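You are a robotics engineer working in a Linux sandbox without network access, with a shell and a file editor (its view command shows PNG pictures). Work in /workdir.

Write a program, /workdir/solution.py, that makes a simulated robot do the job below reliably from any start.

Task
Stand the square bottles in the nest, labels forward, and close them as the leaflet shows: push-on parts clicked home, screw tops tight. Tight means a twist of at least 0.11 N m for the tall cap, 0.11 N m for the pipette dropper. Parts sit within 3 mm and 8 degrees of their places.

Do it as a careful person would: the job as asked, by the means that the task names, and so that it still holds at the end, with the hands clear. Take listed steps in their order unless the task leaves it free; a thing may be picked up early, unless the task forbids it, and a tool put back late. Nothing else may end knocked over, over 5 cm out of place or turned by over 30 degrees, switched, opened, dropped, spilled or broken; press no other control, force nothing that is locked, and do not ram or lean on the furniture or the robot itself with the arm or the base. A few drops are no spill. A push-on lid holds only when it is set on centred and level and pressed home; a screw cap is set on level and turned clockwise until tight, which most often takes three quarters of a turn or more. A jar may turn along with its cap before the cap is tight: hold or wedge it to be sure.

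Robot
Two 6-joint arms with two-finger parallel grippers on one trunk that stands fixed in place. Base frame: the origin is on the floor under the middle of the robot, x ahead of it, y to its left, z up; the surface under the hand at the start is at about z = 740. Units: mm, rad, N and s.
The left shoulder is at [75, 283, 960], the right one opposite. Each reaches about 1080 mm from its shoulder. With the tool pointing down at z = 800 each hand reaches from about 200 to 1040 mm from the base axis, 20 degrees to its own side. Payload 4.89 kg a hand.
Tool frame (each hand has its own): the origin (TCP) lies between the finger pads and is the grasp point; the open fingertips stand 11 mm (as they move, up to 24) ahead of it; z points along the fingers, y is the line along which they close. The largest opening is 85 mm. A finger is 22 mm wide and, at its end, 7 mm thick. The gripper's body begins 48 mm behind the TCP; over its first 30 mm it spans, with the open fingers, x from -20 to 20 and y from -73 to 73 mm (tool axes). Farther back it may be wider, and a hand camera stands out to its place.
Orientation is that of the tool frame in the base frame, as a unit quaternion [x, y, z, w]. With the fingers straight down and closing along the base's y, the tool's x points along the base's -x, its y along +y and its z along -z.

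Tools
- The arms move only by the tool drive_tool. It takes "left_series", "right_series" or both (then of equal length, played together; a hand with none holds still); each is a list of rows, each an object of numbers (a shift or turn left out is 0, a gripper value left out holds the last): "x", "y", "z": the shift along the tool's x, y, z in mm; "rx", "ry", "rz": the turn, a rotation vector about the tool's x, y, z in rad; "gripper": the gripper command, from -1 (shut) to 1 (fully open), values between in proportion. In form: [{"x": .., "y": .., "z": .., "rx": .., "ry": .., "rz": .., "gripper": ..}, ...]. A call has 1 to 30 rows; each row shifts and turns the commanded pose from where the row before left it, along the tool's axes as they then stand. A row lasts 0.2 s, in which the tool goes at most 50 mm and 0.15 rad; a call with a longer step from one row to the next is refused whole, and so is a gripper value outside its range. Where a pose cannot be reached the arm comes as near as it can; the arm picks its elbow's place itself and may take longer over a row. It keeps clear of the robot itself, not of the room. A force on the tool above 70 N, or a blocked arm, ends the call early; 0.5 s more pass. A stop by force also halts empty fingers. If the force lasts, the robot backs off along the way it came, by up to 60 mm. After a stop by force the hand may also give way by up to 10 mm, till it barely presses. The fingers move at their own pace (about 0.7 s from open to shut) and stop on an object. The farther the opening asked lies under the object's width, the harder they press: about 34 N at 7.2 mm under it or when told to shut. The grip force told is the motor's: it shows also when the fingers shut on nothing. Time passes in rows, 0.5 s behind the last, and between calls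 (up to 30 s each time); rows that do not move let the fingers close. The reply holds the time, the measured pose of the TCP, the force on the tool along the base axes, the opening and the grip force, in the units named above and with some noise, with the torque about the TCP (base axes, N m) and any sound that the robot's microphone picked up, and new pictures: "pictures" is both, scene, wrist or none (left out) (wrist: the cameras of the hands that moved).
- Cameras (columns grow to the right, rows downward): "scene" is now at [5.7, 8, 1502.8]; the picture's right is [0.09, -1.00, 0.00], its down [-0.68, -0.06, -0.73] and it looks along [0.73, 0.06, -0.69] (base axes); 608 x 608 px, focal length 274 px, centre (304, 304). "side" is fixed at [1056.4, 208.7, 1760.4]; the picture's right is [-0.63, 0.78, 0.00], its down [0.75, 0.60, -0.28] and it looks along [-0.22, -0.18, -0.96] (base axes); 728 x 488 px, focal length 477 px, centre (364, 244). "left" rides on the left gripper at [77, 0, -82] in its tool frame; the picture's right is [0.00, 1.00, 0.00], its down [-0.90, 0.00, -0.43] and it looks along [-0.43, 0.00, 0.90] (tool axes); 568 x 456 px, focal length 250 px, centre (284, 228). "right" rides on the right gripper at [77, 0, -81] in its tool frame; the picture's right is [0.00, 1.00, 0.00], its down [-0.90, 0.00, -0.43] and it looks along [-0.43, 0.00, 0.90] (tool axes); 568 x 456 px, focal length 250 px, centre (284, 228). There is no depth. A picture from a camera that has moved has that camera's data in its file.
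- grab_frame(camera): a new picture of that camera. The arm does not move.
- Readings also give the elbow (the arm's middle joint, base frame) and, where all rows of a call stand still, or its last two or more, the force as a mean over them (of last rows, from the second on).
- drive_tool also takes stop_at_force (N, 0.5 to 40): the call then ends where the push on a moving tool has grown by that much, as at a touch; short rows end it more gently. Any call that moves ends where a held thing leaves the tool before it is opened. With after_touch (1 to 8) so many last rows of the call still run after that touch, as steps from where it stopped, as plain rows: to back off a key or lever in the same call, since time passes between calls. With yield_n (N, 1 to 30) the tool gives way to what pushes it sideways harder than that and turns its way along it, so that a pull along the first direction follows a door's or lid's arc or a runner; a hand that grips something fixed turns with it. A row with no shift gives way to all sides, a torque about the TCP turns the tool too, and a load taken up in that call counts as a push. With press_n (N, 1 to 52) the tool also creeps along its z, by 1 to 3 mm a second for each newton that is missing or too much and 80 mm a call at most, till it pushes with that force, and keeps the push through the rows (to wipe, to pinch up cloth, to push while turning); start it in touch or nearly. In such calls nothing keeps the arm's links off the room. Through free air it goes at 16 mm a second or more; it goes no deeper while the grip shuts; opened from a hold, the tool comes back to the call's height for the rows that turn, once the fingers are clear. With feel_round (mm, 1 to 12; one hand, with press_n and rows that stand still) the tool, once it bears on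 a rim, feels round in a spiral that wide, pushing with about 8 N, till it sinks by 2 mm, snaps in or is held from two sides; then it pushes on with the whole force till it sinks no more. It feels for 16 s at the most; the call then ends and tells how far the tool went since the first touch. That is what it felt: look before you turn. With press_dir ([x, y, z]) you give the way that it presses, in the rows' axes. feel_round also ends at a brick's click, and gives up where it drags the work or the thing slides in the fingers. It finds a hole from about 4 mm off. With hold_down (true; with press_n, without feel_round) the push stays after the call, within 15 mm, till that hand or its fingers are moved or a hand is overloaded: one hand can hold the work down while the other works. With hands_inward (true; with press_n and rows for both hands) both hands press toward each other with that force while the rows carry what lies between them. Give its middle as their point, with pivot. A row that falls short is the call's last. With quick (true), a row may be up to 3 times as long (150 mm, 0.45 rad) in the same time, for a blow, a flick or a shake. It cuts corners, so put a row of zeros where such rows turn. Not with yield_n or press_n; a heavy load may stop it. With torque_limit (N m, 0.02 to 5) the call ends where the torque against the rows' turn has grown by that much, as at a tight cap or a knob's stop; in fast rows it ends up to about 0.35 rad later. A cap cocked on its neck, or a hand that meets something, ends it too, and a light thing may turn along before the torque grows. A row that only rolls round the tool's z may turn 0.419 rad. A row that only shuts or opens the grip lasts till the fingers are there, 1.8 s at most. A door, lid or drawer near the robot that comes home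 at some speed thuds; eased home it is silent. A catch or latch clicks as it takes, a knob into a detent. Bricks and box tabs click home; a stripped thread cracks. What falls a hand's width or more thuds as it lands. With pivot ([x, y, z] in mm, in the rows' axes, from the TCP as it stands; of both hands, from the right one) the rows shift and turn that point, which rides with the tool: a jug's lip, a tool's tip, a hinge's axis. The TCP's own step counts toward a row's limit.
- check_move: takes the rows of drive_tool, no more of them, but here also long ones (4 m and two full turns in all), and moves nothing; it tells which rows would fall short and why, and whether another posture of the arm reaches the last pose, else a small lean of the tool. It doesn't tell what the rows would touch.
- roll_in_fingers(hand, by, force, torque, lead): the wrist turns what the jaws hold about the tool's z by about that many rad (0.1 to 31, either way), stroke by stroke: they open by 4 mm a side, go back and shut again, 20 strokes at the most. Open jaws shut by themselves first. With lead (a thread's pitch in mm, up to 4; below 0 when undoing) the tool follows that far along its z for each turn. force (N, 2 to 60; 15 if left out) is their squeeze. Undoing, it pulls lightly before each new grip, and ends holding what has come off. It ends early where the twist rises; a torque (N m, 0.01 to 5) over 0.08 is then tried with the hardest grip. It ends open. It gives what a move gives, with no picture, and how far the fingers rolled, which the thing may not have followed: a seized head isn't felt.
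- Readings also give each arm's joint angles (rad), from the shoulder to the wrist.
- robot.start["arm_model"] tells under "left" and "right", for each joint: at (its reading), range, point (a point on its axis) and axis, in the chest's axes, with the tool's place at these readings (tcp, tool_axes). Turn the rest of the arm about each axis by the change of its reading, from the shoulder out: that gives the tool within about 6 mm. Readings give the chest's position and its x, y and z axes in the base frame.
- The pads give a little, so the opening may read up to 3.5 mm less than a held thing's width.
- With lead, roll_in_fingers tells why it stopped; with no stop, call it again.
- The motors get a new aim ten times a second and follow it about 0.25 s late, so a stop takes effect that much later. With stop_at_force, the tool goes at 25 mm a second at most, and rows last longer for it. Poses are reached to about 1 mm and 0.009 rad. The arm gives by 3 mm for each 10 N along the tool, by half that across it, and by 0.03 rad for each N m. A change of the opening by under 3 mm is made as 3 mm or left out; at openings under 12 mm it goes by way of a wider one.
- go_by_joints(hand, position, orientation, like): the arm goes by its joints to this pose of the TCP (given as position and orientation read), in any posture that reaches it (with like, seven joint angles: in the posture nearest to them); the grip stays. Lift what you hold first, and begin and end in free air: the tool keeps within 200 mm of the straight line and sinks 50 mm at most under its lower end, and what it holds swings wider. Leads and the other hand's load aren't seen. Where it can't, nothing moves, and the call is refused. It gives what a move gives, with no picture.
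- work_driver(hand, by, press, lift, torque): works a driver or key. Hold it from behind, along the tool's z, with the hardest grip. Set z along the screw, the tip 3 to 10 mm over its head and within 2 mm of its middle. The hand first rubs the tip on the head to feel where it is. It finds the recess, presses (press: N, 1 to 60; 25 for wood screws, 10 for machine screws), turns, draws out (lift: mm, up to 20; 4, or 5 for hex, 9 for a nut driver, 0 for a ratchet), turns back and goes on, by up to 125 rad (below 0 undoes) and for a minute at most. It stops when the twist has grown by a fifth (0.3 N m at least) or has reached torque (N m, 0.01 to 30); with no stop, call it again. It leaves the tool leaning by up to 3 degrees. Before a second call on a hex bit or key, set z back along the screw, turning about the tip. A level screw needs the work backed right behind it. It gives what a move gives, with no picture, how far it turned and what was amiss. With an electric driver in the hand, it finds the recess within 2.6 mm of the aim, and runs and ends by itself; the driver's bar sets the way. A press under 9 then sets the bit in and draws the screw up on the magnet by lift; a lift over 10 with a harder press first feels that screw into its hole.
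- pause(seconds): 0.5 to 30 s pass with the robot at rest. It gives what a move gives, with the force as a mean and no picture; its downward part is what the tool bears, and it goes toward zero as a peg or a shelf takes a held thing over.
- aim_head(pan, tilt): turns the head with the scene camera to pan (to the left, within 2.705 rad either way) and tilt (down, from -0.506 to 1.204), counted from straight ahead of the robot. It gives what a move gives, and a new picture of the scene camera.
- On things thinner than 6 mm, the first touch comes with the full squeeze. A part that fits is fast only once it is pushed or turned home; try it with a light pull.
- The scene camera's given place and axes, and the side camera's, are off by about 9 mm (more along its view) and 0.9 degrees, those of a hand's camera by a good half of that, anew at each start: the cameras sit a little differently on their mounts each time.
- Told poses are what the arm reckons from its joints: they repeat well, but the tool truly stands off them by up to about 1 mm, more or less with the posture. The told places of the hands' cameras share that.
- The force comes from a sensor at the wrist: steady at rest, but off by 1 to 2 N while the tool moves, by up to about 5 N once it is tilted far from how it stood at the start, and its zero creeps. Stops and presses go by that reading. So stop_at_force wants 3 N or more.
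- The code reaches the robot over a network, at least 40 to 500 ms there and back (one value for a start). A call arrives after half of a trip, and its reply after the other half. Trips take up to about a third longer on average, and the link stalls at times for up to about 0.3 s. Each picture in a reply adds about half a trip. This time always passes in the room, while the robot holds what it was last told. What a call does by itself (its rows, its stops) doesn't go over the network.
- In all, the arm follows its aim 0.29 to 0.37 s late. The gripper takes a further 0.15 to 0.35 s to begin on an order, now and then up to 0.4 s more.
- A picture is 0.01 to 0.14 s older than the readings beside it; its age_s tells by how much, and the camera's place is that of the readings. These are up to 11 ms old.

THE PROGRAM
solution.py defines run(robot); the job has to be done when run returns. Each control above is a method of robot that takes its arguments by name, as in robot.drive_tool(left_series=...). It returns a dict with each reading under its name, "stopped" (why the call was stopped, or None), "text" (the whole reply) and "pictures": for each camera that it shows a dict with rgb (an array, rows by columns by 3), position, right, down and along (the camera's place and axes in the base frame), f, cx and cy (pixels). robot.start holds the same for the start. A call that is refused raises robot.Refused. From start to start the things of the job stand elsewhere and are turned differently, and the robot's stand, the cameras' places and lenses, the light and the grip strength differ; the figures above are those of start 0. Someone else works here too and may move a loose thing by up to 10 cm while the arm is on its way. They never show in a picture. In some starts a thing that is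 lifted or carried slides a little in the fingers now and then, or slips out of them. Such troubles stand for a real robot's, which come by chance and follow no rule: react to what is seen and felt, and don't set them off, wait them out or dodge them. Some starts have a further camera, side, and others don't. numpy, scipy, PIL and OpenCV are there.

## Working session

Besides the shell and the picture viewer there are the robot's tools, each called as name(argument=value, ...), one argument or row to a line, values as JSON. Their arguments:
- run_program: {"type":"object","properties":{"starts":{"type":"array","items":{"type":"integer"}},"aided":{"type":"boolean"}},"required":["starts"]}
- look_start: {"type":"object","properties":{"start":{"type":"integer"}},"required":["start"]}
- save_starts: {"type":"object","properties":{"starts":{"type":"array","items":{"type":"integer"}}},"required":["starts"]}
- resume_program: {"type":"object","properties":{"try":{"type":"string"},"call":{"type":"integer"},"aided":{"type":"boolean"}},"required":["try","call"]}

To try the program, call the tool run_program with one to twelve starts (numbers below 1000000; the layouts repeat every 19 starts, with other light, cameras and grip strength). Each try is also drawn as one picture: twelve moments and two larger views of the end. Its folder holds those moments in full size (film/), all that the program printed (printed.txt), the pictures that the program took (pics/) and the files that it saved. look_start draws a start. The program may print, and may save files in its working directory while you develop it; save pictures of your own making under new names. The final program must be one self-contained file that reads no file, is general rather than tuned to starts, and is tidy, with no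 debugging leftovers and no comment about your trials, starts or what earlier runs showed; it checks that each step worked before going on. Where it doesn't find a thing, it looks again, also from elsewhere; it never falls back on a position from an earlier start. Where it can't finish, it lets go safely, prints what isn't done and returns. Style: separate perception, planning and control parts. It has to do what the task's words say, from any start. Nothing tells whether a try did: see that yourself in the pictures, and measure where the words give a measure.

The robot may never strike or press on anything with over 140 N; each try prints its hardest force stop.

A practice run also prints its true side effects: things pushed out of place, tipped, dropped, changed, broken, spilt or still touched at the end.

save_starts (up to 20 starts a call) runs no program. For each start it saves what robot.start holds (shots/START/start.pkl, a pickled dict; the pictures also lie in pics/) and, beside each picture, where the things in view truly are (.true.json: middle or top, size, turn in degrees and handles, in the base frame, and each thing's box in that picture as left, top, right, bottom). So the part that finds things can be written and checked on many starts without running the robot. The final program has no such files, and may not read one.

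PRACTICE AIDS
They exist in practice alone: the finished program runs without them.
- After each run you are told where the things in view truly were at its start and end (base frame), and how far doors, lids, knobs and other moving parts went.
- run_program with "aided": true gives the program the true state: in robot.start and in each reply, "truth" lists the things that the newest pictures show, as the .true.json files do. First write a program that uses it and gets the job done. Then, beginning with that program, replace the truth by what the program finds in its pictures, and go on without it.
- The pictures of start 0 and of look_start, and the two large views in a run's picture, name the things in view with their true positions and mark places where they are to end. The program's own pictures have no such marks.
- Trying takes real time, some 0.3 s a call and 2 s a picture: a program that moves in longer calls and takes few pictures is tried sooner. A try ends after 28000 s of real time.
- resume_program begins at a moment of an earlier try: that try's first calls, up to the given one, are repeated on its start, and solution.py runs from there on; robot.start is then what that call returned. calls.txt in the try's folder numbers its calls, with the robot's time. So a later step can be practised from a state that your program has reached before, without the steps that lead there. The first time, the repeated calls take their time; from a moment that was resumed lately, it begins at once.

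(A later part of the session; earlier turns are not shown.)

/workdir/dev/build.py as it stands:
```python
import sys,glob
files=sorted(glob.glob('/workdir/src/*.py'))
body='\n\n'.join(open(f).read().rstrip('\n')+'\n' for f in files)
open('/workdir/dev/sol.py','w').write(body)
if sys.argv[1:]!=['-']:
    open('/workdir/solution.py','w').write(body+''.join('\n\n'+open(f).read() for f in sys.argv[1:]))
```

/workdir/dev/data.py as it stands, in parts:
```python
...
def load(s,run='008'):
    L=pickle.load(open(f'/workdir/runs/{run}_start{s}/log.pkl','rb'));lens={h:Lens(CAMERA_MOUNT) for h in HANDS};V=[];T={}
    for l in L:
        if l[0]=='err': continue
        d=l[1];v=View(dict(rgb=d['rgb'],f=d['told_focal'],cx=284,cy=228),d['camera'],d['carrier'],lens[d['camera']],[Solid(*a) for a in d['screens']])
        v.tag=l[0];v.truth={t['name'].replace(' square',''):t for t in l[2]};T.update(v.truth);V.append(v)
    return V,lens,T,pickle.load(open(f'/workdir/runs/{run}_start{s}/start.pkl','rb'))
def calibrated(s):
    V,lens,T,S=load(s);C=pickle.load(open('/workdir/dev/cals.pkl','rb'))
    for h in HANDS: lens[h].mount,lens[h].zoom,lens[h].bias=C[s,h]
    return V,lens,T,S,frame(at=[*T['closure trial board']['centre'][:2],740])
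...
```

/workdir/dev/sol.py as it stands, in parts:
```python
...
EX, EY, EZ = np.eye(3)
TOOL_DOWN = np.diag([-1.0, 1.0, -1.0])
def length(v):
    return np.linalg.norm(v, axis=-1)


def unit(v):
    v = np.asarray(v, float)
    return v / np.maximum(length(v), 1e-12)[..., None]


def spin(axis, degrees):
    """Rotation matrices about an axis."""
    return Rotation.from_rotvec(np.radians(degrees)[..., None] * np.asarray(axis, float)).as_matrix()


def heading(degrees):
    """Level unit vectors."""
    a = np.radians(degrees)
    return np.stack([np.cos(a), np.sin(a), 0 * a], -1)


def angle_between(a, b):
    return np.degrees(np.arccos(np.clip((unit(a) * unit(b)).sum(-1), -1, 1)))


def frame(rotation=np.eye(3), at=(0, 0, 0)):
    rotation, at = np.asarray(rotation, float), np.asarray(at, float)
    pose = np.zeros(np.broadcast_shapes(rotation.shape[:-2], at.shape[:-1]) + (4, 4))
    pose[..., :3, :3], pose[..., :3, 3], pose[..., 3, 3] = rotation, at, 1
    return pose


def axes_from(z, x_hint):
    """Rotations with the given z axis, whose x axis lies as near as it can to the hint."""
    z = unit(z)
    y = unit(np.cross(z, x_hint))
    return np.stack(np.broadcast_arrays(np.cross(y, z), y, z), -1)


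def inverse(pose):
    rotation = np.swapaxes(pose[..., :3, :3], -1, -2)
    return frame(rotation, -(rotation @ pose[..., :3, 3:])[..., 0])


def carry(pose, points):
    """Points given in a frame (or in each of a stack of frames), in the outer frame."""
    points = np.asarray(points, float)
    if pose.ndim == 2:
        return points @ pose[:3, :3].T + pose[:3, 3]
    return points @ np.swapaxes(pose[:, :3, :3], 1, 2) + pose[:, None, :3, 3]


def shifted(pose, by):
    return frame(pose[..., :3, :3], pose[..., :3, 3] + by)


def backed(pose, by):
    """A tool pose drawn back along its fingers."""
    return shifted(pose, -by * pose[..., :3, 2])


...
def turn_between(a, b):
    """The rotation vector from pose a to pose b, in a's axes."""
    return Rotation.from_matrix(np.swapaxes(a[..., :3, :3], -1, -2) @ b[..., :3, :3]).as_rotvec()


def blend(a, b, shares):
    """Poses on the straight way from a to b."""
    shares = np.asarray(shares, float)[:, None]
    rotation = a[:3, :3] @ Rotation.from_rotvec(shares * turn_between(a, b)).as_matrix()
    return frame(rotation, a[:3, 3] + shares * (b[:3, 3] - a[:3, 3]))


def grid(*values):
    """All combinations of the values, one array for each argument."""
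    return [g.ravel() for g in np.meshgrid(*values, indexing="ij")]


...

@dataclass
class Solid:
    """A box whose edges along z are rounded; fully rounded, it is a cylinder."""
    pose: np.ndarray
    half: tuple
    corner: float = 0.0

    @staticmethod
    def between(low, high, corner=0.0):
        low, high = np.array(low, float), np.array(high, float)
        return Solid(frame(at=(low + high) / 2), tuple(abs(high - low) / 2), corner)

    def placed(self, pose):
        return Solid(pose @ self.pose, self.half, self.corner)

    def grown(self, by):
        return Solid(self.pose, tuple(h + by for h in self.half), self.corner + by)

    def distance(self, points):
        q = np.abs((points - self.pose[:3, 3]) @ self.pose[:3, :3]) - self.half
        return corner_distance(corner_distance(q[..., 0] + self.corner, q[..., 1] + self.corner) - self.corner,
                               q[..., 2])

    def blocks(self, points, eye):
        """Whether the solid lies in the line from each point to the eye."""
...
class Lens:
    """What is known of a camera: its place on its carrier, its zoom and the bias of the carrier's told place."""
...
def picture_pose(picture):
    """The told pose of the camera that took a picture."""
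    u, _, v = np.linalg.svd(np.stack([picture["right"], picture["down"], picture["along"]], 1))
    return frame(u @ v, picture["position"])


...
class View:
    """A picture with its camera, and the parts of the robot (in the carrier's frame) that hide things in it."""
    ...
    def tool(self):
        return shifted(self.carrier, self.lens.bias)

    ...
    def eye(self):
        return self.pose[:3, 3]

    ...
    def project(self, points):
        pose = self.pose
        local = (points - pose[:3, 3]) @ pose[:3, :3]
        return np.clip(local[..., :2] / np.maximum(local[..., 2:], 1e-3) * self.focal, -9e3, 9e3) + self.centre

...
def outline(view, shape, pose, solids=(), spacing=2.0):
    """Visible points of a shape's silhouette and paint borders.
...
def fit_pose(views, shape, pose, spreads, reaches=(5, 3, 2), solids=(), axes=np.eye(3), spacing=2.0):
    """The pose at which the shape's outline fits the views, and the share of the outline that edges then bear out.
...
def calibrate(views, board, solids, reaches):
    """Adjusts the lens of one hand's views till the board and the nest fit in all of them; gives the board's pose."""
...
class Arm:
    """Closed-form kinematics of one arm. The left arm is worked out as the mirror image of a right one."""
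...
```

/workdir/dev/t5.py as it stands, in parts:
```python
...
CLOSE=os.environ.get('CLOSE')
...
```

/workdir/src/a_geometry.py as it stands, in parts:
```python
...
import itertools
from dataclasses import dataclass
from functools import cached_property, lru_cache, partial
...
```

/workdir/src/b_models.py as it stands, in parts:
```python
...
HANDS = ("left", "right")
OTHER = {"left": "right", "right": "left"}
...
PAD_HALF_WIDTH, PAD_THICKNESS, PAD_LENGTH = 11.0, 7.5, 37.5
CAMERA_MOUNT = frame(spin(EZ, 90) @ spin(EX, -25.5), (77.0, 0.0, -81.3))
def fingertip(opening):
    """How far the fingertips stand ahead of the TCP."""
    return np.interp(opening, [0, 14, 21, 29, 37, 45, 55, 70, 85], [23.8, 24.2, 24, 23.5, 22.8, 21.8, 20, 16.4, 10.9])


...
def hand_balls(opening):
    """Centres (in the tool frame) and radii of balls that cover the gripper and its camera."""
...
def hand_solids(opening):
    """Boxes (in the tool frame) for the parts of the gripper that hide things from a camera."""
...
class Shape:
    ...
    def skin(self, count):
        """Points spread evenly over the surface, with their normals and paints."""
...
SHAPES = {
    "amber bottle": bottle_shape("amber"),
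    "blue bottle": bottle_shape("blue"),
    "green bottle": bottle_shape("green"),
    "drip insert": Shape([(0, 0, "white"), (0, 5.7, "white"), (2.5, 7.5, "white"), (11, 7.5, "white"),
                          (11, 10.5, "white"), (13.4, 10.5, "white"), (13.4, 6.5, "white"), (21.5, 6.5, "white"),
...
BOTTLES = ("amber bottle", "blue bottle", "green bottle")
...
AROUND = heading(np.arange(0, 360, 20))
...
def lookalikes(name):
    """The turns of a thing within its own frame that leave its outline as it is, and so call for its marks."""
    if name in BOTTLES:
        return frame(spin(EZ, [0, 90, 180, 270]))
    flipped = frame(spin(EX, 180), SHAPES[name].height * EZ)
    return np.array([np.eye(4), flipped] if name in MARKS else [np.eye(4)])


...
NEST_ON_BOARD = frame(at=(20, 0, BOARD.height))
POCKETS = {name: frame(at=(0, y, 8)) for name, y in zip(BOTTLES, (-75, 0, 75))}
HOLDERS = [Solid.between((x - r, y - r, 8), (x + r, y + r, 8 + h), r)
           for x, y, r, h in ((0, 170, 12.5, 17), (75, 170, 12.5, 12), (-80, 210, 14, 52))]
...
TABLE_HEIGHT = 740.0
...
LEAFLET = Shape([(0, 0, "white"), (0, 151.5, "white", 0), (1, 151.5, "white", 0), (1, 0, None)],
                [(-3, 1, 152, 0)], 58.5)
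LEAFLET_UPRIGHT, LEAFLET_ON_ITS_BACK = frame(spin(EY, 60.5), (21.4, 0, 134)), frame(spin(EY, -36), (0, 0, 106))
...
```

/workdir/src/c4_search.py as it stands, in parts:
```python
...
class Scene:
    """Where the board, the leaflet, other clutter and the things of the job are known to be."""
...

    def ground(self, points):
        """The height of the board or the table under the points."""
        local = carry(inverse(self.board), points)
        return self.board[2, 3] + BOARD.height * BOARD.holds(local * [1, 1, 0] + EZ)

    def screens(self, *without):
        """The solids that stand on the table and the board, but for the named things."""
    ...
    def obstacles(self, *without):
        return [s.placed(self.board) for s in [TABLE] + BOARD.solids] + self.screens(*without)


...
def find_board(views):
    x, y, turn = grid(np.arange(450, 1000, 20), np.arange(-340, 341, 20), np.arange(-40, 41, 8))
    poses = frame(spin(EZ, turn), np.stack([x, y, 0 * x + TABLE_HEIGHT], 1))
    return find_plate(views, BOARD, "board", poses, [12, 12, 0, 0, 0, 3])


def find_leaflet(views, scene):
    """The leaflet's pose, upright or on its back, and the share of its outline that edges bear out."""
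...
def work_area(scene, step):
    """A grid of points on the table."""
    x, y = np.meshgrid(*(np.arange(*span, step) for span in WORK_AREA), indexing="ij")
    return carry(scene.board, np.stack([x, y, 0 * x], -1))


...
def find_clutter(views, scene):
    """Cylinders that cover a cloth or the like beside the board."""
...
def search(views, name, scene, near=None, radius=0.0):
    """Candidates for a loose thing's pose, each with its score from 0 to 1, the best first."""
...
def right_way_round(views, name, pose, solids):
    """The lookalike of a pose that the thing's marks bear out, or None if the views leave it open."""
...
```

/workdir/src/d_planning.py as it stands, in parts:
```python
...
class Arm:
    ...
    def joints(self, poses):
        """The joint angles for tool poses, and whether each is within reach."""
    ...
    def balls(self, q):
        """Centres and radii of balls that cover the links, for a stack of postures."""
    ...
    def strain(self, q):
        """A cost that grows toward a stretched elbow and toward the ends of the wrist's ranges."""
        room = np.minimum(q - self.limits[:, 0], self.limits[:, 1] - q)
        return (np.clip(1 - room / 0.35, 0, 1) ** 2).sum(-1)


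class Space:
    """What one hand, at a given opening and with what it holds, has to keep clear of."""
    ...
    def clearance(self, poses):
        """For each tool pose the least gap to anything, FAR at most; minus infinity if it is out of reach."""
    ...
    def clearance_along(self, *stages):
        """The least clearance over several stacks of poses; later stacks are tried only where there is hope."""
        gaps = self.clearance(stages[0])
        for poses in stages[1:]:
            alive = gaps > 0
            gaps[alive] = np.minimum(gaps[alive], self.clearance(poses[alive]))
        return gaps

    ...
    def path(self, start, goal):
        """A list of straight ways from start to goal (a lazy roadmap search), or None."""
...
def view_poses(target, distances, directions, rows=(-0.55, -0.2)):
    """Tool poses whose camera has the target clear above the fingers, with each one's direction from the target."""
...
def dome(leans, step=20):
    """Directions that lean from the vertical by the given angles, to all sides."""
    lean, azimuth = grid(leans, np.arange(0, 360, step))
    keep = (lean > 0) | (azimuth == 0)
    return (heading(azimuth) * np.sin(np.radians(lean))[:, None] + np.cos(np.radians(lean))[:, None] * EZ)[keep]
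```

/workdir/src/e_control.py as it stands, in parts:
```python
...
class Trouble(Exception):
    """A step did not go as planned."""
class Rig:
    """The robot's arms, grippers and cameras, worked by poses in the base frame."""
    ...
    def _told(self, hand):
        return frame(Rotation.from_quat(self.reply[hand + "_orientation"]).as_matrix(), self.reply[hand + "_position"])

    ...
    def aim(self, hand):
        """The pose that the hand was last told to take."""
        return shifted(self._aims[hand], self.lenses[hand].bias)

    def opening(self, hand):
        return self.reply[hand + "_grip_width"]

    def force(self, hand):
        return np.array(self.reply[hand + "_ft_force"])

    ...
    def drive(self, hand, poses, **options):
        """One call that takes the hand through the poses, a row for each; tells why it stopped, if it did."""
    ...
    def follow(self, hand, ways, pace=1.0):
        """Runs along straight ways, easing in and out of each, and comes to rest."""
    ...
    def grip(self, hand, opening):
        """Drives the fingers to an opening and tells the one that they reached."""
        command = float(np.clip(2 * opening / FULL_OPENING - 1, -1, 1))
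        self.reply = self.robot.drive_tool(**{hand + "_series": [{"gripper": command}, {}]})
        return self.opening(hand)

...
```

View /workdir/pics/m1.png

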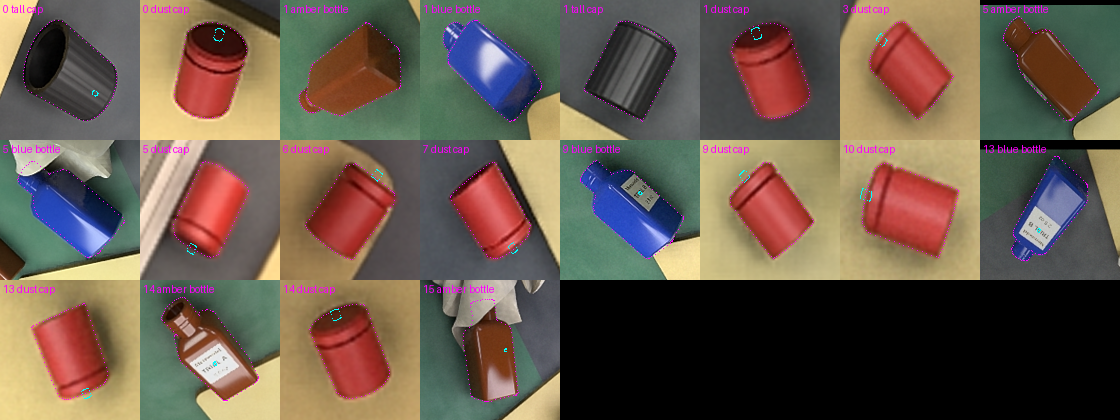

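```bash
cd /workdir
python3 - <<'EOF'
p='src/b_models.py';s=open(p).read()
s=s.replace('''POCKETS = {name: frame(at=(0, y, 8)) for name, y in zip(BOTTLES, (-75, 0, 75))}
''','')
s+='''

@dataclass
class Step:
    """How one thing goes into its place. Heights are in the thing's own frame, the seat in its base's."""
    base: str
    seat: tuple
    entry: float      # how far above its seat it begins to overlap its base
    band: tuple       # the heights between which it is gripped
    fastening: str = ""
    ledge: tuple = ()  # the height on which the fingertips press it home, and their opening for that


STEPS = {
    "amber bottle": Step("nest", (0, -75, 8), 28, (30, 59)),
    "blue bottle": Step("nest", (0, 0, 8), 28, (30, 59)),
    "green bottle": Step("nest", (0, 75, 8), 28, (30, 59)),
    "drip insert": Step("amber bottle", (0, 0, 75), 11, (11, 13.4), "push", (13.4, 15.5)),
    "tall cap": Step("amber bottle", (0, 0, 71), 30, (2, 32), "screw"),
    "pour spout": Step("blue bottle", (0, 0, 70), 16, (16, 26), "push", (26, 14)),
    "dust cap": Step("pour spout", (0, 0, 44), 16, (0, 17.5), "push", (19, 0)),
    "pipette dropper": Step("green bottle", (0, 0, 20), 66, (51, 70), "screw"),
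}
'''
open(p,'w').write(s)
p='src/c4_search.py';s=open(p).read()
s=s.replace('''    def ground(self''','''    def seat(self, name):
        """The pose that a thing is to end in."""
        step = STEPS[name]
        return (self.nest if step.base == "nest" else self.poses[step.base]) @ frame(at=step.seat)

    def ground(self''')
open(p,'w').write(s)
EOF
git init -q . 2>/dev/null; printf 'runs\nshots\npics\nstart0\n*.pkl\n__pycache__\n' > .gitignore
mv src/d_planning.py src/d1_paths.py
cat > src/d2_grasps.py <<'EOF'
# ======================================================================================================
# Planning: grasps and transfers
# ======================================================================================================

STAND_OFF = 45.0


@dataclass
class Transfer:
    """A way to take a thing to a goal pose; the grasp is the tool's pose in the thing's frame."""
    hand: str
    grasp: np.ndarray
    opening: float
    goal: np.ndarray
    cost: float


def levelled(name, pose):
    """A round thing's pose, turned about its own axis so that its x axis points up, or ahead if it stands."""
    if name in BOTTLES:
        return pose
    return frame(axes_from(pose[:3, 2], EX if abs(pose[2, 2]) > 0.9 else EZ), pose[:3, 3])


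def load_balls(name, grasp):
    """Small balls, in the tool frame, on a thing that is held."""
    points = carry(inverse(grasp), SHAPES[name].skin(50)[0])
    return points, np.full(len(points), 1.5)


@lru_cache(maxsize=None)
def flat_grasps(name):
    """Grasps whose fingers close along the thing's y axis and that lean toward its x axis, with their costs."""
    shape, (low, high) = SHAPES[name], STEPS[name].band
    tip, span = fingertip(2 * shape.radius), high - low
    leans = [0, 10, 20, 27, 35, 45, 55, 65, 78, 90, 105, 120, 135, 150]
    lean, side, across, depth = grid(leans, (0, 180), np.linspace(-7.5, 7.5, 7), [1.5, 3, 4.5, 6, 8, 11, 15, 20])
    rotation = spin(EY, lean) @ TOOL_DOWN @ spin(EZ, side)
    on_pad = np.stack([across, 0 * across, tip - depth], 1)
    grasps = frame(rotation, (low + high) / 2 * EZ) @ frame(at=-on_pad)
    band = carry(inverse(grasps), np.linspace(low, high, 15)[:, None] * EZ)
    margins = np.minimum(PAD_HALF_WIDTH - np.abs(band[..., 0]), tip - band[..., 2])
    hold = np.minimum(np.clip(margins / 6, 0, 1).mean(1) * span / min(span, 19), 1)
    centres, radii = hand_balls(round(2 * shape.radius))
    gaps = np.min([(s.distance(carry(grasps, centres[radii > 5])) - radii[radii > 5]).min(1) for s in shape.solids], 0)
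    good = (margins.max(1) > 2.9) & (hold > 0.22) & (gaps > 0)
    return grasps[good], (60 * (1 - hold) + 0.35 * np.minimum(lean, 90) + 0.3 * np.abs(across))[good]


def picks(name, pose, space_for):
    """The grasps by which one hand can take a thing, with the opening to come in with and a cost for each."""
    turns = (0, 90, 180, 270) if name in BOTTLES else range(0, 360, 15) if abs(pose[2, 2]) > 0.9 else (-14, 0, 14)
    flat, flat_costs = flat_grasps(name)
    if abs(pose[2, 2]) > 0.9:
        leans = angle_between(flat[:, :3, 2], -EZ).round()
        best = flat_costs < np.array([flat_costs[leans == lean].min() for lean in leans]) + 6
        flat, flat_costs = flat[best], flat_costs[best]
    grasps = (frame(spin(EZ, turns))[:, None] @ flat).reshape(-1, 4, 4)
    tools, width = pose @ grasps, 2 * SHAPES[name].radius
    costs, openings, alive = np.full(len(grasps), np.inf), np.zeros(len(grasps)), tools[:, 2, 2] < 0
    for slack, penalty in ((5, 16), (9, 6), (15, 0)):
        space, i = space_for(width + slack), np.flatnonzero(alive)
        gaps = space.clearance_along(tools[i], backed(tools[i], 15), backed(tools[i], STAND_OFF))
        cost = (np.tile(flat_costs, len(turns))[i] + penalty + 9 * np.clip(2.8 - gaps, 0, None)
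                + 12 * space.arm.strain(space.arm.joints(tools[i])[0]) + 25 * np.abs(tools[i, 2, 1]))
        alive[i] = gaps > 0.6
        better = alive[i] & (cost < costs[i])
        costs[i[better]], openings[i[better]] = cost[better], width + slack
    order = np.argsort(costs)[:np.isfinite(costs).sum()]
    return grasps[order], openings[order], costs[order]


def varied(grasps, count):
    """The indices of the first few grasps of each orientation."""
    tally = Counter()
    keys = [tuple(grasp[:3, :3].round(2).ravel()) for grasp in grasps]
    return [i for i, key in enumerate(keys) if tally.update([key]) or tally[key] <= count]


def transfers(name, pose, goals, goal_costs, space_for):
    """The ways in which either hand can take a thing to one of the goals, the best first."""
    found = []
    for hand in HANDS:
        grasps, openings, costs = picks(name, pose, partial(space_for, hand))
        if not len(grasps):
            continue
        i, j = grid(varied(grasps, max(2, 400 // len(goals))), range(len(goals)))
        space, tools = space_for(hand, 2 * SHAPES[name].radius + 1), goals[j] @ grasps[i]
        q, within = space.arm.joints(tools)
        roll = np.abs(q - space.arm.joints(pose @ grasps)[0][i])[:, 5]
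        total = costs[i] + goal_costs[j] + 12 * space.arm.strain(q) + 1.5 * roll
        total += (0.02 if hand == "right" else -0.02) * (backed(tools, 250)[:, 1, 3] + pose[1, 3])
        k = np.flatnonzero(within & (tools[:, 2, 2] < 0.05))
        k = k[np.argsort(total[k])][:5000]
        k = k[space.clearance(tools[k]) > 0.5]
        space = space_for(hand, 2 * SHAPES[name].radius + 10)
        k = k[space.clearance_along(tools[k], backed(tools[k], STAND_OFF), shifted(tools[k], 90 * EZ)) > 0.5]
        found += [Transfer(hand, grasps[i[n]], openings[i[n]], goals[j[n]], total[n]) for n in k]
    return sorted(found, key=lambda transfer: transfer.cost)


def staging_poses(name, scene):
    """Poses on open ground from which a thing is easy to take (bottles standing, the rest lying), with costs."""
    shape, points = SHAPES[name], work_area(scene, 20).reshape(-1, 3)
    points[:, 2] = scene.ground(points)
    even = np.all([scene.ground(points + 38 * way) == points[:, 2] for way in AROUND], 0)
    room = np.min([solid.distance(points + 5 * EZ) for solid in scene.screens(name)], 0)
    local = carry(inverse(scene.board), points)
    costs = (0.4 * np.clip(110 - room, 0, None) + 0.05 * np.abs(local[:, 0]) + 0.02 * np.abs(local[:, 1])
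             + 0.1 * np.clip(length(points[:, :2]) - 820, 0, None) + np.where(even & (room > 45), 0, np.inf))
    if name in BOTTLES:
        postures = frame(spin(EZ, np.arange(0, 360, 30)))
    else:
        postures = frame(axes_from(AROUND, EZ), shape.radius * EZ - shape.waist * AROUND)
    poses, pose_costs = [], []
    while len(poses) < 3 and np.isfinite(costs.min()):
        poses.append(shifted(postures, points[costs.argmin()]))
        pose_costs.append(costs.min())
        costs[length(points - points[costs.argmin()]) < 90] = np.inf
    return np.concatenate(poses), np.repeat(pose_costs, len(postures))
EOF
cat >> src/e_control.py <<'EOF'

    def line(self, hand, goal, pace=0.5):
        self.follow(hand, [blend(self.aim(hand), goal, [0, 1])], pace)

    def settle(self, hand, goal):
        """Takes out what the arm has fallen short of a pose by."""
        for _ in range(2):
            error = inverse(self.pose(hand)) @ goal
            if length(error[:3, 3]) > 6:
                raise Trouble("the arm did not get there")
            if length(error[:3, 3]) > 0.3:
                self.drive(hand, 3 * [self.aim(hand) @ error])

    def feel(self, hand, shift, force, row=3.0):
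        """Moves by a shift till the push on the tool has grown by a force; tells whether it did."""
        count = min(int(length(shift) / row) + 1, self.ROW_LIMIT - 1)
        shares = np.minimum(np.arange(1, count + 2) / count, 1)
        return bool(self.drive(hand, shifted(self.aim(hand), shares[:, None] * shift), stop_at_force=force))

    def press(self, hand, force, seconds, **options):
        """Pushes straight down with a force."""
        down = [float(part) for part in -self.pose(hand)[2, :3]]
        self.drive(hand, int(5 * seconds) * [self.aim(hand)], press_n=force, press_dir=down, **options)
        self._aims[hand] = self._told(hand)
EOF
cat > src/f_job.py <<'EOF'
# ======================================================================================================
# The job
# ======================================================================================================

# Views for the right hand, mirrored for the left: the spot in the board's frame, then the camera's distance, its
# bearing and lean from the spot, and the turn of the fingers' line.
HIGH_VIEWS = [((-20, -190), 420, 0, 0, 80), ((-170, -100), 430, -40, 25, 145)]
LOW_VIEWS = [((20, -20), 260, -30, 25, 150), ((130, -60), 270, -90, 10, 90), ((20, 0), 260, 180, 22, 0),
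             ((-60, -200), 270, 60, 20, -70), ((130, -300), 280, 180, 5, 0), ((-70, -300), 280, 0, 10, 140)]
SURE = 0.28


class Job:
    def __init__(self, robot):
        self.rig, self.scene = Rig(robot), None
        self.headroom = 0.0
        self.survey_views, self.leads = [], {}

    # ---- moving ----

    def space(self, hand, opening, without=(), load=None, alone=False):
        solids = self.scene.obstacles(*without)
        if self.headroom:
            solids.append(Solid.between((-420, -700, 0), (420, 500, self.headroom)).placed(self.scene.board))
        return Space(self.rig.arms[hand], solids, opening, load, None if alone else self.rig.balls(OTHER[hand]))

    def go(self, hand, goals, space=None, pace=1.0):
        """Takes a hand to the first of the goals that there is a free path to."""
        space = space or self.space(hand, self.rig.opening(hand))
        for goal in goals:
            ways = space.path(self.rig.aim(hand), goal)
            if ways:
                self.rig.follow(hand, ways, pace)
                return goal
        raise Trouble("there is no free path")

    def park(self, hand):
        """Takes a hand up and out to its own side."""
        side = 1 if hand == "left" else -1
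        place = np.array([560, 520 * side, TABLE_HEIGHT + 380])
        if length(self.rig.aim(hand)[:3, 3] - place) > 20:
            self.go(hand, [frame(spin(EZ, -60 * side) @ TOOL_DOWN, place)])

    # ---- looking ----

    def look(self, hand, spot, distances, directions, cost_of, without=(), extra=()):
        """A view of a spot from the pose that costs least, as far as one is within reach; else None."""
        space = self.space(hand, self.rig.opening(hand))
        space.solids += extra
        directions = np.array([d for d in directions if not any(
            solid.blocks(spot[None], spot + distances[0] * d)[0] for solid in self.scene.screens(*without))])
        if not len(directions):
            return None
        poses, toward = view_poses(spot, distances, directions)
        q, within = space.arm.joints(poses)
        costs = (cost_of(poses, toward) + 15 * space.arm.strain(q) + 0.1 * angle_between(poses[:, :3, 2], -EZ)
                 + 0.3 * length((poses @ CAMERA_MOUNT)[:, :3, 3] - spot)
                 + 4 * length(q - space.arm.joints(self.rig.aim(hand))[0]))
        order = np.flatnonzero(within)[np.argsort(costs[within])]
        for chunk in np.array_split(order, len(order) // 600 + 1):
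            free = chunk[space.clearance(poses[chunk]) > 14]
            if len(free):
                self.go(hand, poses[free[:30:10]], space)
                return self.rig.view(hand)
        return None

    def tour(self, hand, stops, headroom):
        """Views from a list of stops, keeping some headroom over the whole table."""
        side, views = 1 if hand == "right" else -1, []
        self.headroom = headroom
        for (x, y), distance, bearing, lean, turn in stops:
            wanted, fingers = spin(EZ, side * bearing) @ spin(EY, lean) @ EZ, heading(90 + side * turn)
            views.append(self.look(hand, carry(self.scene.board, (x, side * y, 60)), [distance - 50, distance + 10],
                                   dome([0, 12, 24, 36, 48]), lambda poses, toward: angle_between(toward, wanted)
                                   + 0.5 * angle_between(poses[:, :3, 1], fingers), [*STEPS, "leaflet"]))
        self.headroom = 0.0
        return [view for view in views if view]

    def survey(self):
        """Finds the board, the leaflet and the loose things, and calibrates the hands' cameras on the board."""
        rig, views = self.rig, {}
        for hand in HANDS:
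            rig.line(hand, shifted(rig.aim(hand), max(1, TABLE_HEIGHT + 350 - rig.aim(hand)[2, 3]) * EZ), 1)
            views[hand] = [rig.view(hand)]
        picture = rig.robot.start["pictures"]["scene"]
        board, _ = find_board([View(picture, "scene", np.eye(4), Lens(picture_pose(picture))), *views["left"], *views["right"]])
        self.scene = scene = Scene(board)
        for hand in HANDS:
            views[hand] += self.tour(hand, HIGH_VIEWS, 270)
            scene.board = calibrate(views[hand], scene.board, [], (14, 10, 6, 3))
        leaflet, support = find_leaflet(views["left"] + views["right"], scene)
        scene.leaflet = leaflet if support > 0.3 else None
        boards = {}
        for hand in HANDS:
            self.headroom = 98
            self.park(OTHER[hand])
            views[hand] += self.tour(hand, LOW_VIEWS, 98)
            cover = [s.placed(scene.leaflet) for s in LEAFLET.solids] if scene.leaflet is not None else []
            boards[hand] = calibrate(views[hand], scene.board, cover, (6, 3, 2, 2))
        middle = blend(boards["left"], boards["right"], [0.5])[0]
        scene.board = frame(axes_from(EZ, middle[:3, 0]), middle[:3, 3])
        for hand in HANDS:
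            rig.lenses[hand].bias = scene.board[:3, 3] - boards[hand][:3, 3]
        self.survey_views = views["left"][1:] + views["right"][1:]
        scene.clutter = find_clutter(self.survey_views, scene)
        for name in (*BOTTLES, "dust cap", "pipette dropper", "pour spout", "tall cap", "drip insert"):
            self.leads[name] = [pose for pose, score in search(self.survey_views, name, scene) if score > 0.15][:3]
            if self.leads[name]:
                scene.poses[name] = self.leads[name][0]

    def inspect(self, name, pose):
        """Looks closely at a loose thing that should be about a pose; gives its pose, or None if it is not there."""
        shape, views, taken = SHAPES[name], [], []
        hand = "left" if pose[1, 3] > 0 else "right"
        self.park(OTHER[hand])
        earlier, result = pose, None
        for count in range(6):
            spot = shape.middle(pose)

            def cost_of(_, toward):
                apart = np.min([angle_between(toward, d) for d in taken] + [np.full(len(toward), 65)], 0)
                return np.abs(angle_between(toward, EZ) - 40) / 2 - 1.5 * apart

            view = self.look(hand, spot, np.array([150, 190, 240]) + 0.6 * shape.height, dome([12, 26, 40, 52, 64]),
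                             cost_of, [name, "clutter"])
            if view is None:
                break
            views.append(view)
            taken.append(unit(view.eye - spot))
            found = search(views, name, self.scene, spot, 130)
            if not found or found[0][1] < 0.5 * SURE:
                return None
            pose, score = found[0]
            self.scene.poses[name] = pose
            if count and score > SURE:
                unmoved = name in BOTTLES and length(shape.middle(pose) - shape.middle(earlier)) < 6
                turned = right_way_round(views + unmoved * self.survey_views, name, pose, self.scene.screens(name))
                result = levelled(name, pose if turned is None else turned), turned is not None, views
                if turned is not None or name in BOTTLES and pose[2, 2] < 0.9:
                    break
        return result
EOF
cat > dev/hooks.py <<'EOF'
import pickle,time,traceback,os
np.set_printoptions(suppress=True,precision=2,linewidth=200)
class Spy:
    def __init__(s,r): s.r=r;s.start=r.start;s.Refused=r.Refused;s.n=0;s.T={};s.take(r.start)
    def take(s,rep):
        for t in rep.get('truth') or []: s.T[t['name'].replace(' square','')]=t
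    def __getattr__(s,k):
        f=getattr(s.r,k)
        def g(**a):
            rep=f(**a);s.n+=1;s.take(rep);return rep
        return g
def say(rig,h,tag):
    r=rig.reply;known=('time','left_','right_','chest','head','"')
    extra=[l for l in r['text'].split('\n') if l.strip() and not l.startswith(known)]
    print(f'#{rig.robot.n} {tag}:',rig.pose(h)[:3,3],'F',rig.force(h),'w',rig.opening(h),'|',' '.join(extra)[:330])
def save(job,tag):
    r=job.rig.robot;job.rig.robot=None;sv=job.survey_views;job.survey_views=[]
    st=dict(board=job.scene.board,leaflet=job.scene.leaflet,clutter=[(c.pose,c.half,c.corner) for c in job.scene.clutter],poses=job.scene.poses,leads=job.leads,aims=job.rig._aims,lens={h:(l.mount,l.zoom,l.bias) for h,l in job.rig.lenses.items()})
    pickle.dump(st,open(f'state_{r.n}.pkl','wb'));print('SAVED',tag,r.n);job.rig.robot=r;job.survey_views=sv
def restore(job,path):
    st=pickle.load(open(path,'rb'));job.scene=sc=Scene(st['board']);sc.leaflet=st['leaflet'];sc.clutter=[Solid(*c) for c in st['clutter']];sc.poses=st['poses'];job.leads=st['leads'];job.rig._aims=st['aims']
    for h,l in st['lens'].items(): job.rig.lenses[h]=Lens(*l)
def overlay(v,items,size=200,pad=1.5):
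    sh,P=items[0];px=v.project(carry(P,sh.skin(200)[0]));c=(px.max(0)+px.min(0))/2;k=size/(pad*(px.max(0)-px.min(0)).max()+6)
    M=np.array([[k,0,size/2-k*c[0]],[0,k,size/2-k*c[1]]]);im=cv2.warpAffine(v.rgb,M,(size,size),flags=cv2.INTER_CUBIC)
    for (sh,P),col in zip(items,[(255,0,255),(0,255,255),(0,255,0)]*3):
        for p in v.project(carry(P,outline(v,sh,P,spacing=max(1,4/k))[0]))@M[:,:2].T+M[:,2]:
            x,y=np.round(p).astype(int)
            if 0<=x<size and 0<=y<size: im[y,x]=col
    return im
SHEET=[]
def show(views,items,tag,pad=1.5):
    for v in views:
        im=overlay(v,items,pad=pad);cv2.putText(im,tag,(2,11),0,.38,(255,255,0));SHEET.append(im)
    rows=[np.hstack((SHEET[i:i+7]+7*[0*SHEET[0]])[:7]) for i in range(0,len(SHEET),7)]
    for k in range(0,len(rows),5): cv2.imwrite(f'sheet{k//5}.png',np.vstack(rows[k:k+5])[...,::-1])
EOF
cat > dev/x1.py <<'EOF'
def pick(job,name,short=0):
    rig,sc,sh=job.rig,job.scene,SHAPES[name];t=time.time()
    pose,known,views=job.inspect(name,sc.poses[name]);sc.poses[name]=pose
    print(name,'seen',sh.middle(pose),pose[:3,2],rig.robot.T[name]['centre'],known,len(views),'%.1fs'%(time.time()-t));t=time.time()
    goals=shifted(sc.seat(name)@frame(spin(EZ,[0] if name in BOTTLES else np.arange(0,360,15))),short*EZ)
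    P=transfers(name,pose,goals,np.zeros(len(goals)),lambda h,o:job.space(h,o,[name],alone=True));p=P[0];h=p.hand
    print(' plan',len(P),h,'lean',angle_between(p.grasp[:3,2],-EZ).round(),'waist in tool',carry(inverse(p.grasp),sh.waist*EZ),p.opening,round(p.cost),'place z',(p.goal@p.grasp)[:3,2],'%.1fs'%(time.time()-t))
    job.park(OTHER[h]);rig.grip(h,p.opening);tool=pose@p.grasp
    job.go(h,[backed(tool,STAND_OFF)]);rig.settle(h,backed(tool,STAND_OFF));print(' settle',(rig.pose(h)-backed(tool,STAND_OFF))[:3,3])
    v=rig.view(h);show([v],[(sh,pose)],'pre')
    rig.feel(h,STAND_OFF*tool[:3,2],8,5);say(rig,h,'down');print(' err',(rig.pose(h)-tool)[:3,3]);rig.grip(h,0);say(rig,h,'shut')
    G=inverse(pose)@rig.pose(h);del sc.poses[name]
    rig.line(h,shifted(rig.aim(h),25*EZ));say(rig,h,'lift')
    goal=shifted(p.goal,-short*EZ);hover=shifted(goal,(STEPS[name].entry+14)*EZ)
    job.go(h,[hover@G],job.space(h,rig.opening(h),load=load_balls(name,G)),.7)
    part=rig.pose(h)@inverse(G);V=[rig.view(h)];ty=rig.pose(h)[:3,1];spot=part[:3,3]
    hs=[s.placed(rig.pose(h)) for s in hand_solids(rig.opening(h))];pts=carry(part,sh.skin(40)[0]);D=dome([40,55,70,80])
    vis=np.array([np.mean(np.any([s.blocks(pts,spot+170*d) for s in hs],0)) for d in D])
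    v=job.look(OTHER[h],spot,[170,210,260],D,lambda P,t:100*vis[(t@D.T).argmax(1)]+60*abs(t@unit(V[0].eye-spot)),[name])
    if v: V.append(v)
    fit,sup=fit_pose(V,sh,part,[3,1,3,3,15,3],(6,4,2),sc.screens(),rig.pose(h)[:3,:3]);show(V,[(sh,fit),(sh,part)],'hand')
    print(' in hand',sup.round(2),'d',(fit-part)[:3,3],np.degrees(turn_between(part,fit)),'truth',sh.middle(fit)-rig.robot.T[name]['centre'])
    if name not in BOTTLES: fit=frame(axes_from(fit[:3,2],part[:3,0]),fit[:3,3])
    G=inverse(fit)@rig.pose(h);tool=shifted(hover,-8*EZ)@G
    rig.line(h,tool);rig.settle(h,tool)
    return h,G,goal
def rel(job,h,G,goal,tag):
    say(job.rig,h,tag+' '+str((job.rig.pose(h)@inverse(G)-goal)[:3,3]))
def leave(job,h,name,goal):
    rig=job.rig;sh=SHAPES[name];rig.grip(h,rig.opening(h)+10);rig.line(h,backed(rig.aim(h),STAND_OFF))
    V=[rig.view(h),rig.view(OTHER[h])];fit,sup=max([fit_pose(V,sh,shifted(goal,z*EZ),[1,1,3,3,3,3],(4,3,2),job.scene.screens(name)) for z in(0,5,10)],key=lambda f:f[1])
    show(V,[(sh,fit)],'left');t=rig.robot.T[name];print(' left',(fit-goal)[:3,3],round(sup,2),t['centre'],t['tilt'],t['yaw'],t.get('foot_top_z'));job.scene.poses[name]=fit
EOF
cat > dev/x2.py <<'EOF'
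def run(robot):
    job=Job(Spy(robot));rig=job.rig;t=time.time();job.survey();print('survey',rig.reply['time'],time.time()-t);save(job,'survey')
    for name in BOTTLES:
        h,G,goal=pick(job,name)
        rig.feel(h,-45*EZ,6);rel(job,h,G,goal,'in');leave(job,h,name,goal);save(job,name)
EOF
python3 dev/build.py dev/hooks.py dev/x1.py dev/x2.py && python3 -c "import solution"; git add -A >/dev/null; git commit -qm wip
```

```text
bash: git: command not found
bash: git: command not found
```

run_program(
  starts=[4],
  aided=true,
)

```text
start 4: the program crashed; ended at 142 s after 44 calls; force stops 0; side effects: none; picture: runs/009_start4/film.png
truly, at the start (base frame, mm): amber square bottle middle [849.0, -263.0, 791.0], turned -112.0 degrees; blue square bottle middle [762.0, -230.0, 791.0], turned -156.0 degrees; green square bottle middle [644.0, -239.0, 791.0], turned 95.0 degrees; drip insert middle [892.0, 110.0, 750.0], turned -141.0 degrees; tall cap middle [853.0, 279.0, 764.0], turned 86.0 degrees; pour spout middle [784.0, 139.0, 761.0], turned -100.0 degrees; dust cap middle [697.0, 219.0, 755.0], turned -24.0 degrees; pipette dropper middle [580.0, 266.0, 762.0], turned -20.0 degrees; cheesecloth middle [670.0, -509.0, 768.0], its own corners [[686.0, -491.0, 749.0], [727.0, -401.0, 744.0], [694.0, -574.0, 770.0], [630.0, -658.0, 741.0]], 21% lying open; closure trial leaflet middle [443.0, -36.0, 873.0], turned 89.0 degrees; bottle nest middle [740.0, -10.0, 766.0], turned 90.0 degrees; closure trial board middle [720.0, -10.0, 770.0], turned 90.0 degrees; marker pen middle [500.0, 560.0, 909.0], turned -170.0 degrees
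truly, at the end (base frame, mm): amber square bottle middle [849.0, -263.0, 791.0], turned -112.0 degrees; blue square bottle middle [762.0, -230.0, 791.0], turned -156.0 degrees; green square bottle middle [644.0, -239.0, 791.0], turned 95.0 degrees; drip insert middle [892.0, 110.0, 750.0], turned -141.0 degrees; tall cap middle [853.0, 279.0, 764.0], turned 86.0 degrees; pour spout middle [784.0, 139.0, 761.0], turned -100.0 degrees; dust cap middle [697.0, 219.0, 755.0], turned -24.0 degrees; pipette dropper middle [580.0, 266.0, 762.0], turned -20.0 degrees; bottle nest middle [740.0, -10.0, 766.0], turned 90.0 degrees; closure trial board middle [720.0, -10.0, 770.0], turned 90.0 degrees; marker pen middle [500.0, 560.0, 909.0], turned -170.0 degrees; stapler arm middle [740.0, 558.0, 941.0], turned to -0.0 degrees (shut 0.0, open 9.0); stapler middle [740.0, 560.0, 916.0], turned -100.0 degrees; closure trial leaflet middle [443.0, -36.0, 873.0], turned 89.0 degrees; PACKED stamp middle [580.0, 780.0, 935.0], turned -90.0 degrees; ink pad middle [460.0, 750.0, 907.0], turned -90.0 degrees
truly, parts that move: stapler arm turns from 0 (shut) to 9 (open) degrees: -0 at the start, -0 to -0 on the way, -0 at the end
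survey 113.2 100.82970213890076
SAVED survey 40
Traceback (most recent call last):
  File "solution.py", line 1528, in run
    h,G,goal=pick(job,name)
             ~~~~^^^^^^^^^^
  File "solution.py", line 1493, in pick
    pose,known,views=job.inspect(name,sc.poses[name]);sc.poses[name]=pose
                     ~~~~~~~~~~~^^^^^^^^^^^^^^^^^^^^^
  File "solution.py", line 1446, in inspect
    turned = right_way_round(views + unmoved * self.survey_views, name, pose, self.scene.screens(name))
                                     ~~~~~~~~^~~~~~~~~~~~~~~~~~~
TypeError: can't multiply sequence by non-int of type 'numpy.bool'
```

```bash
cd /workdir && sed -i 's/views + unmoved \* self.survey_views/views + int(unmoved) * self.survey_views/' src/f_job.py && sed -i 's/^from dataclasses import dataclass/from collections import Counter\nfrom dataclasses import dataclass/' src/a_geometry.py && cat > dev/x2.py <<'EOF'
def run(robot):
    job=Job(Spy(robot));rig=job.rig;restore(job,'/workdir/runs/009_start4/state_40.pkl')
    for name in BOTTLES:
        h,G,goal=pick(job,name)
        rig.feel(h,-45*EZ,6);rel(job,h,G,goal,'in');leave(job,h,name,goal);save(job,name)
EOF
python3 dev/build.py dev/hooks.py dev/x1.py dev/x2.py && cat > dev/t7.py <<'EOF'
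from data import *
import sys
G=pickle.load(open('dev/gt.pkl','rb'))
for s in map(int,sys.argv[1:]):
    V,lens,T,S,B=calibrated(s);sc=Scene(B);sc.poses={n:levelled(n,G[s,n][0]) for n in SHAPES if (s,n) in G};lf=T['closure trial leaflet']
    sc.leaflet=frame(spin(EZ,lf['yaw']-90),[*lf['centre'][:2],740])@LEAFLET_UPRIGHT;sc.clutter=find_clutter([v for v in V if v.tag in('high','low')],sc)
    arms={h:Arm(h,S) for h in HANDS};out=''
    for name in STEPS:
        t=time.time();goals=shifted(sc.seat(name)@frame(spin(EZ,[0] if name in BOTTLES else np.arange(0,360,15))),{'drip insert':6,'pour spout':4}.get(name,0)*EZ)
        sp=lambda h,o:Space(arms[h],sc.obstacles(name),o)
        P=transfers(name,sc.poses[name],goals,np.zeros(len(goals)),sp);tag=''
        if not P: P=transfers(name,sc.poses[name],*staging_poses(name,sc),sp);tag='STAGE '
        out+=f' | {name[:4]} {tag}'+(f'{P[0].hand[0]} {angle_between(P[0].grasp[:3,2],-EZ):.0f}° c{P[0].cost:.0f}' if P else 'NONE')+' %.0fs'%(time.time()-t)
        sc.poses[name]=sc.seat(name)
    print(s,out)
EOF
export OMP_NUM_THREADS=1; python3 dev/t7.py 0 1 3 5 6 9 10 13 14
```

```text
0  | ambe r 0° c-3 0s | blue r 0° c-2 0s | gree l 0° c-0 0s | drip STAGE r 135° c76 0s | tall STAGE l 120° c43 1s | pour STAGE l 105° c88 0s | dust STAGE l 105° c69 1s | pipe l 55° c37 0s
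1  | ambe STAGE NONE 0s | blue STAGE r 55° c14 1s | gree r 0° c2 0s | drip r 78° c24 1s | tall l 45° c12 1s | pour l 55° c23 1s | dust l 90° c42 0s | pipe STAGE l 120° c49 1s
3  | ambe r 0° c-3 0s | blue r 0° c1 0s | gree l 0° c-2 0s | drip STAGE r 90° c72 0s | tall l 0° c-4 1s | pour STAGE l 105° c72 0s | dust STAGE l 90° c76 1s | pipe STAGE l 105° c46 1s
5  | ambe r 20° c10 0s | blue STAGE r 78° c83 0s | gree l 0° c-1 0s | drip r 78° c26 0s | tall l 10° c-2 1s | pour l 65° c22 1s | dust STAGE NONE 1s | pipe l 65° c60 0s
6  | ambe r 0° c-6 0s | blue r 0° c-5 0s | gree r 0° c-0 0s | drip r 78° c21 0s | tall l 0° c-1 1s | pour r 55° c63 1s | dust STAGE l 105° c68 0s | pipe STAGE r 78° c52 1s
9  | ambe r 0° c-4 0s | blue STAGE r 55° c13 0s | gree r 0° c-3 0s | drip l 65° c78 0s | tall r 10° c6 1s | pour r 27° c23 0s | dust STAGE NONE 1s | pipe l 55° c22 0s
10  | ambe r 0° c-6 0s | blue r 0° c2 0s | gree l 0° c0 1s | drip l 78° c28 0s | tall l 0° c-5 2s | pour r 20° c19 1s | dust l 78° c45 0s | pipe STAGE l 120° c41 1s
13  | ambe r 0° c-6 0s | blue STAGE NONE 0s | gree r 10° c4 0s | drip r 65° c76 0s | tall l 10° c-2 1s | pour STAGE NONE 1s | dust l 65° c60 0s | pipe STAGE l 78° c44 1s
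14  | ambe STAGE r 55° c16 1s | blue r 0° c-0 0s | gree r 0° c-1 0s | drip STAGE NONE 0s | tall l 20° c6 1s | pour STAGE NONE 0s | dust STAGE NONE 0s | pipe STAGE NONE 0s
```

```bash
cd /workdir && cat > dev/t8.py <<'EOF'
from data import *
import sys
G=pickle.load(open('dev/gt.pkl','rb'))
for s in map(int,sys.argv[1:]):
    V,lens,T,S,B=calibrated(s);sc=Scene(B);sc.poses={n:levelled(n,G[s,n][0]) for n in SHAPES if (s,n) in G};lf=T['closure trial leaflet']
    sc.leaflet=frame(spin(EZ,lf['yaw']-90),[*lf['centre'][:2],740])@LEAFLET_UPRIGHT
    arms={h:Arm(h,S) for h in HANDS}
    for name in STEPS:
        P=sc.poses[name]
        if P[2,2]<.9:
            P=max(P@lookalikes(name),key=lambda p:p[2,0]) if name in BOTTLES else P
            g,c=flat_grasps(name);lean=angle_between(g[:,:3,2],-EZ).round();out=''
            gap=np.max([Space(arms[h],sc.obstacles(name),2*SHAPES[name].radius+5).clearance(P@g) for h in HANDS],0)
            for l in np.unique(lean)[2:]: out+=' %d:%s'%(l,'-' if np.isinf(gap[lean==l].max()) else '%.1f'%gap[lean==l].max())
            print(s,name[:4],SHAPES[name].middle(P).round(),'top->%.0f'%np.degrees(np.arctan2(P[1,2],P[0,2])),out)
        sc.poses[name]=sc.seat(name)
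print(arms['right'].limits, arms['right'].__dict__)
EOF
python3 dev/t8.py 0 3 14 | sed 's/  */ /g'
```

```text
0 drip [922. -74. 750.] top->40 20:- 27:- 35:- 45:- 55:- 65:- 78:- 90:- 105:- 120:-1.7 135:-1.4 150:-1.1
0 tall [935. 197. 754.] top->-1 20:- 27:- 35:- 45:- 55:- 65:- 78:- 90:11.8 105:10.5 120:9.2 135:7.8 150:-34.7
0 pour [925. 32. 753.] top->-77 20:- 27:- 35:- 45:- 55:- 65:- 78:- 90:- 105:1.6 120:1.0 135:0.7 150:-5.9
0 dust [682. 298. 756.] top->101 20:-107.9 27:-91.9 35:-85.5 45:-86.6 55:-65.9 65:-48.9 78:-32.8 90:-13.5 105:3.3 120:2.1 135:0.4 150:-22.7
0 pipe [684. 174. 763.] top->-34 20:- 27:- 35:-13.0 45:0.1 55:4.8 65:5.3 78:2.3 90:-5.6 105:-10.1 120:-13.6 135:-23.7 150:-42.2
3 drip [924. -9. 750.] top->-153 20:-148.2 27:-145.5 35:-107.4 45:-53.1 55:-26.1 65:-22.8 78:-11.3 90:3.6 105:-8.6 120:- 135:- 150:-
3 pour [940. 46. 753.] top->-88 20:- 27:- 35:- 45:- 55:- 65:- 78:- 90:- 105:- 120:-16.8 135:-0.1 150:4.2
3 dust [652. 213. 756.] top->166 20:-52.2 27:-23.8 35:-12.7 45:-5.2 55:-4.8 65:-9.9 78:0.5 90:3.2 105:-6.4 120:-13.8 135:-14.5 150:-12.8
3 pipe [628. 305. 763.] top->76 20:-98.9 27:-80.3 35:-67.2 45:-44.2 55:-30.5 65:-21.5 78:-11.2 90:12.4 105:11.1 120:-24.0 135:-43.7 150:-49.4
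14 ambe [ 919. -432. 758.] top->-81 20:- 27:- 35:- 45:11.4 55:11.9 65:12.6 78:14.2 90:14.9 105:13.7 120:11.1 135:11.4 150:11.7
14 drip [ 978. -151. 751.] top->83 20:- 27:- 35:- 45:- 55:- 65:- 78:- 90:- 105:- 120:-29.7 135:-17.4 150:-13.0
14 pour [999. 5. 753.] top->60 20:- 27:- 35:- 45:- 55:- 65:- 78:- 90:- 105:- 120:- 135:-27.6 150:-39.7
14 dust [867. 196. 756.] top->139 20:-144.9 27:-136.1 35:-113.8 45:-75.3 55:-66.2 65:-47.4 78:-16.1 90:4.9 105:3.4 120:- 135:- 150:-
14 pipe [749. 301. 755.] top->22 20:- 27:- 35:- 45:-28.6 55:-15.1 65:-9.5 78:-14.1 90:-31.2 105:-62.2 120:-46.1 135:-46.6 150:-31.7
[[-2.92 2.92]
 [-1.61 1.9 ]
 [ 0.28 2.61]
 [-1.07 4.68]
 [ 0.27 2.87]
 [-2.97 2.97]] {'mirror': array([[1., 0., 0., 0.],
 [0., 1., 0., 0.],
 [0., 0., 1., 0.],
 [0., 0., 0., 1.]]), 'base': array([ 60.1, -420.1, 959.8]), 'upper': np.float64(425.0200984462047), 'fore': np.float64(391.983137392414), 'offset': np.float64(134.02583690855138), 'wrist': np.float64(100.0012569947206), 'tool': np.float64(242.11001717840966), 'limits': array([[-2.92, 2.92],
 [-1.61, 1.9 ],
 [ 0.28, 2.61],
 [-1.07, 4.68],
 [ 0.27, 2.87],
 [-2.97, 2.97]])}
```

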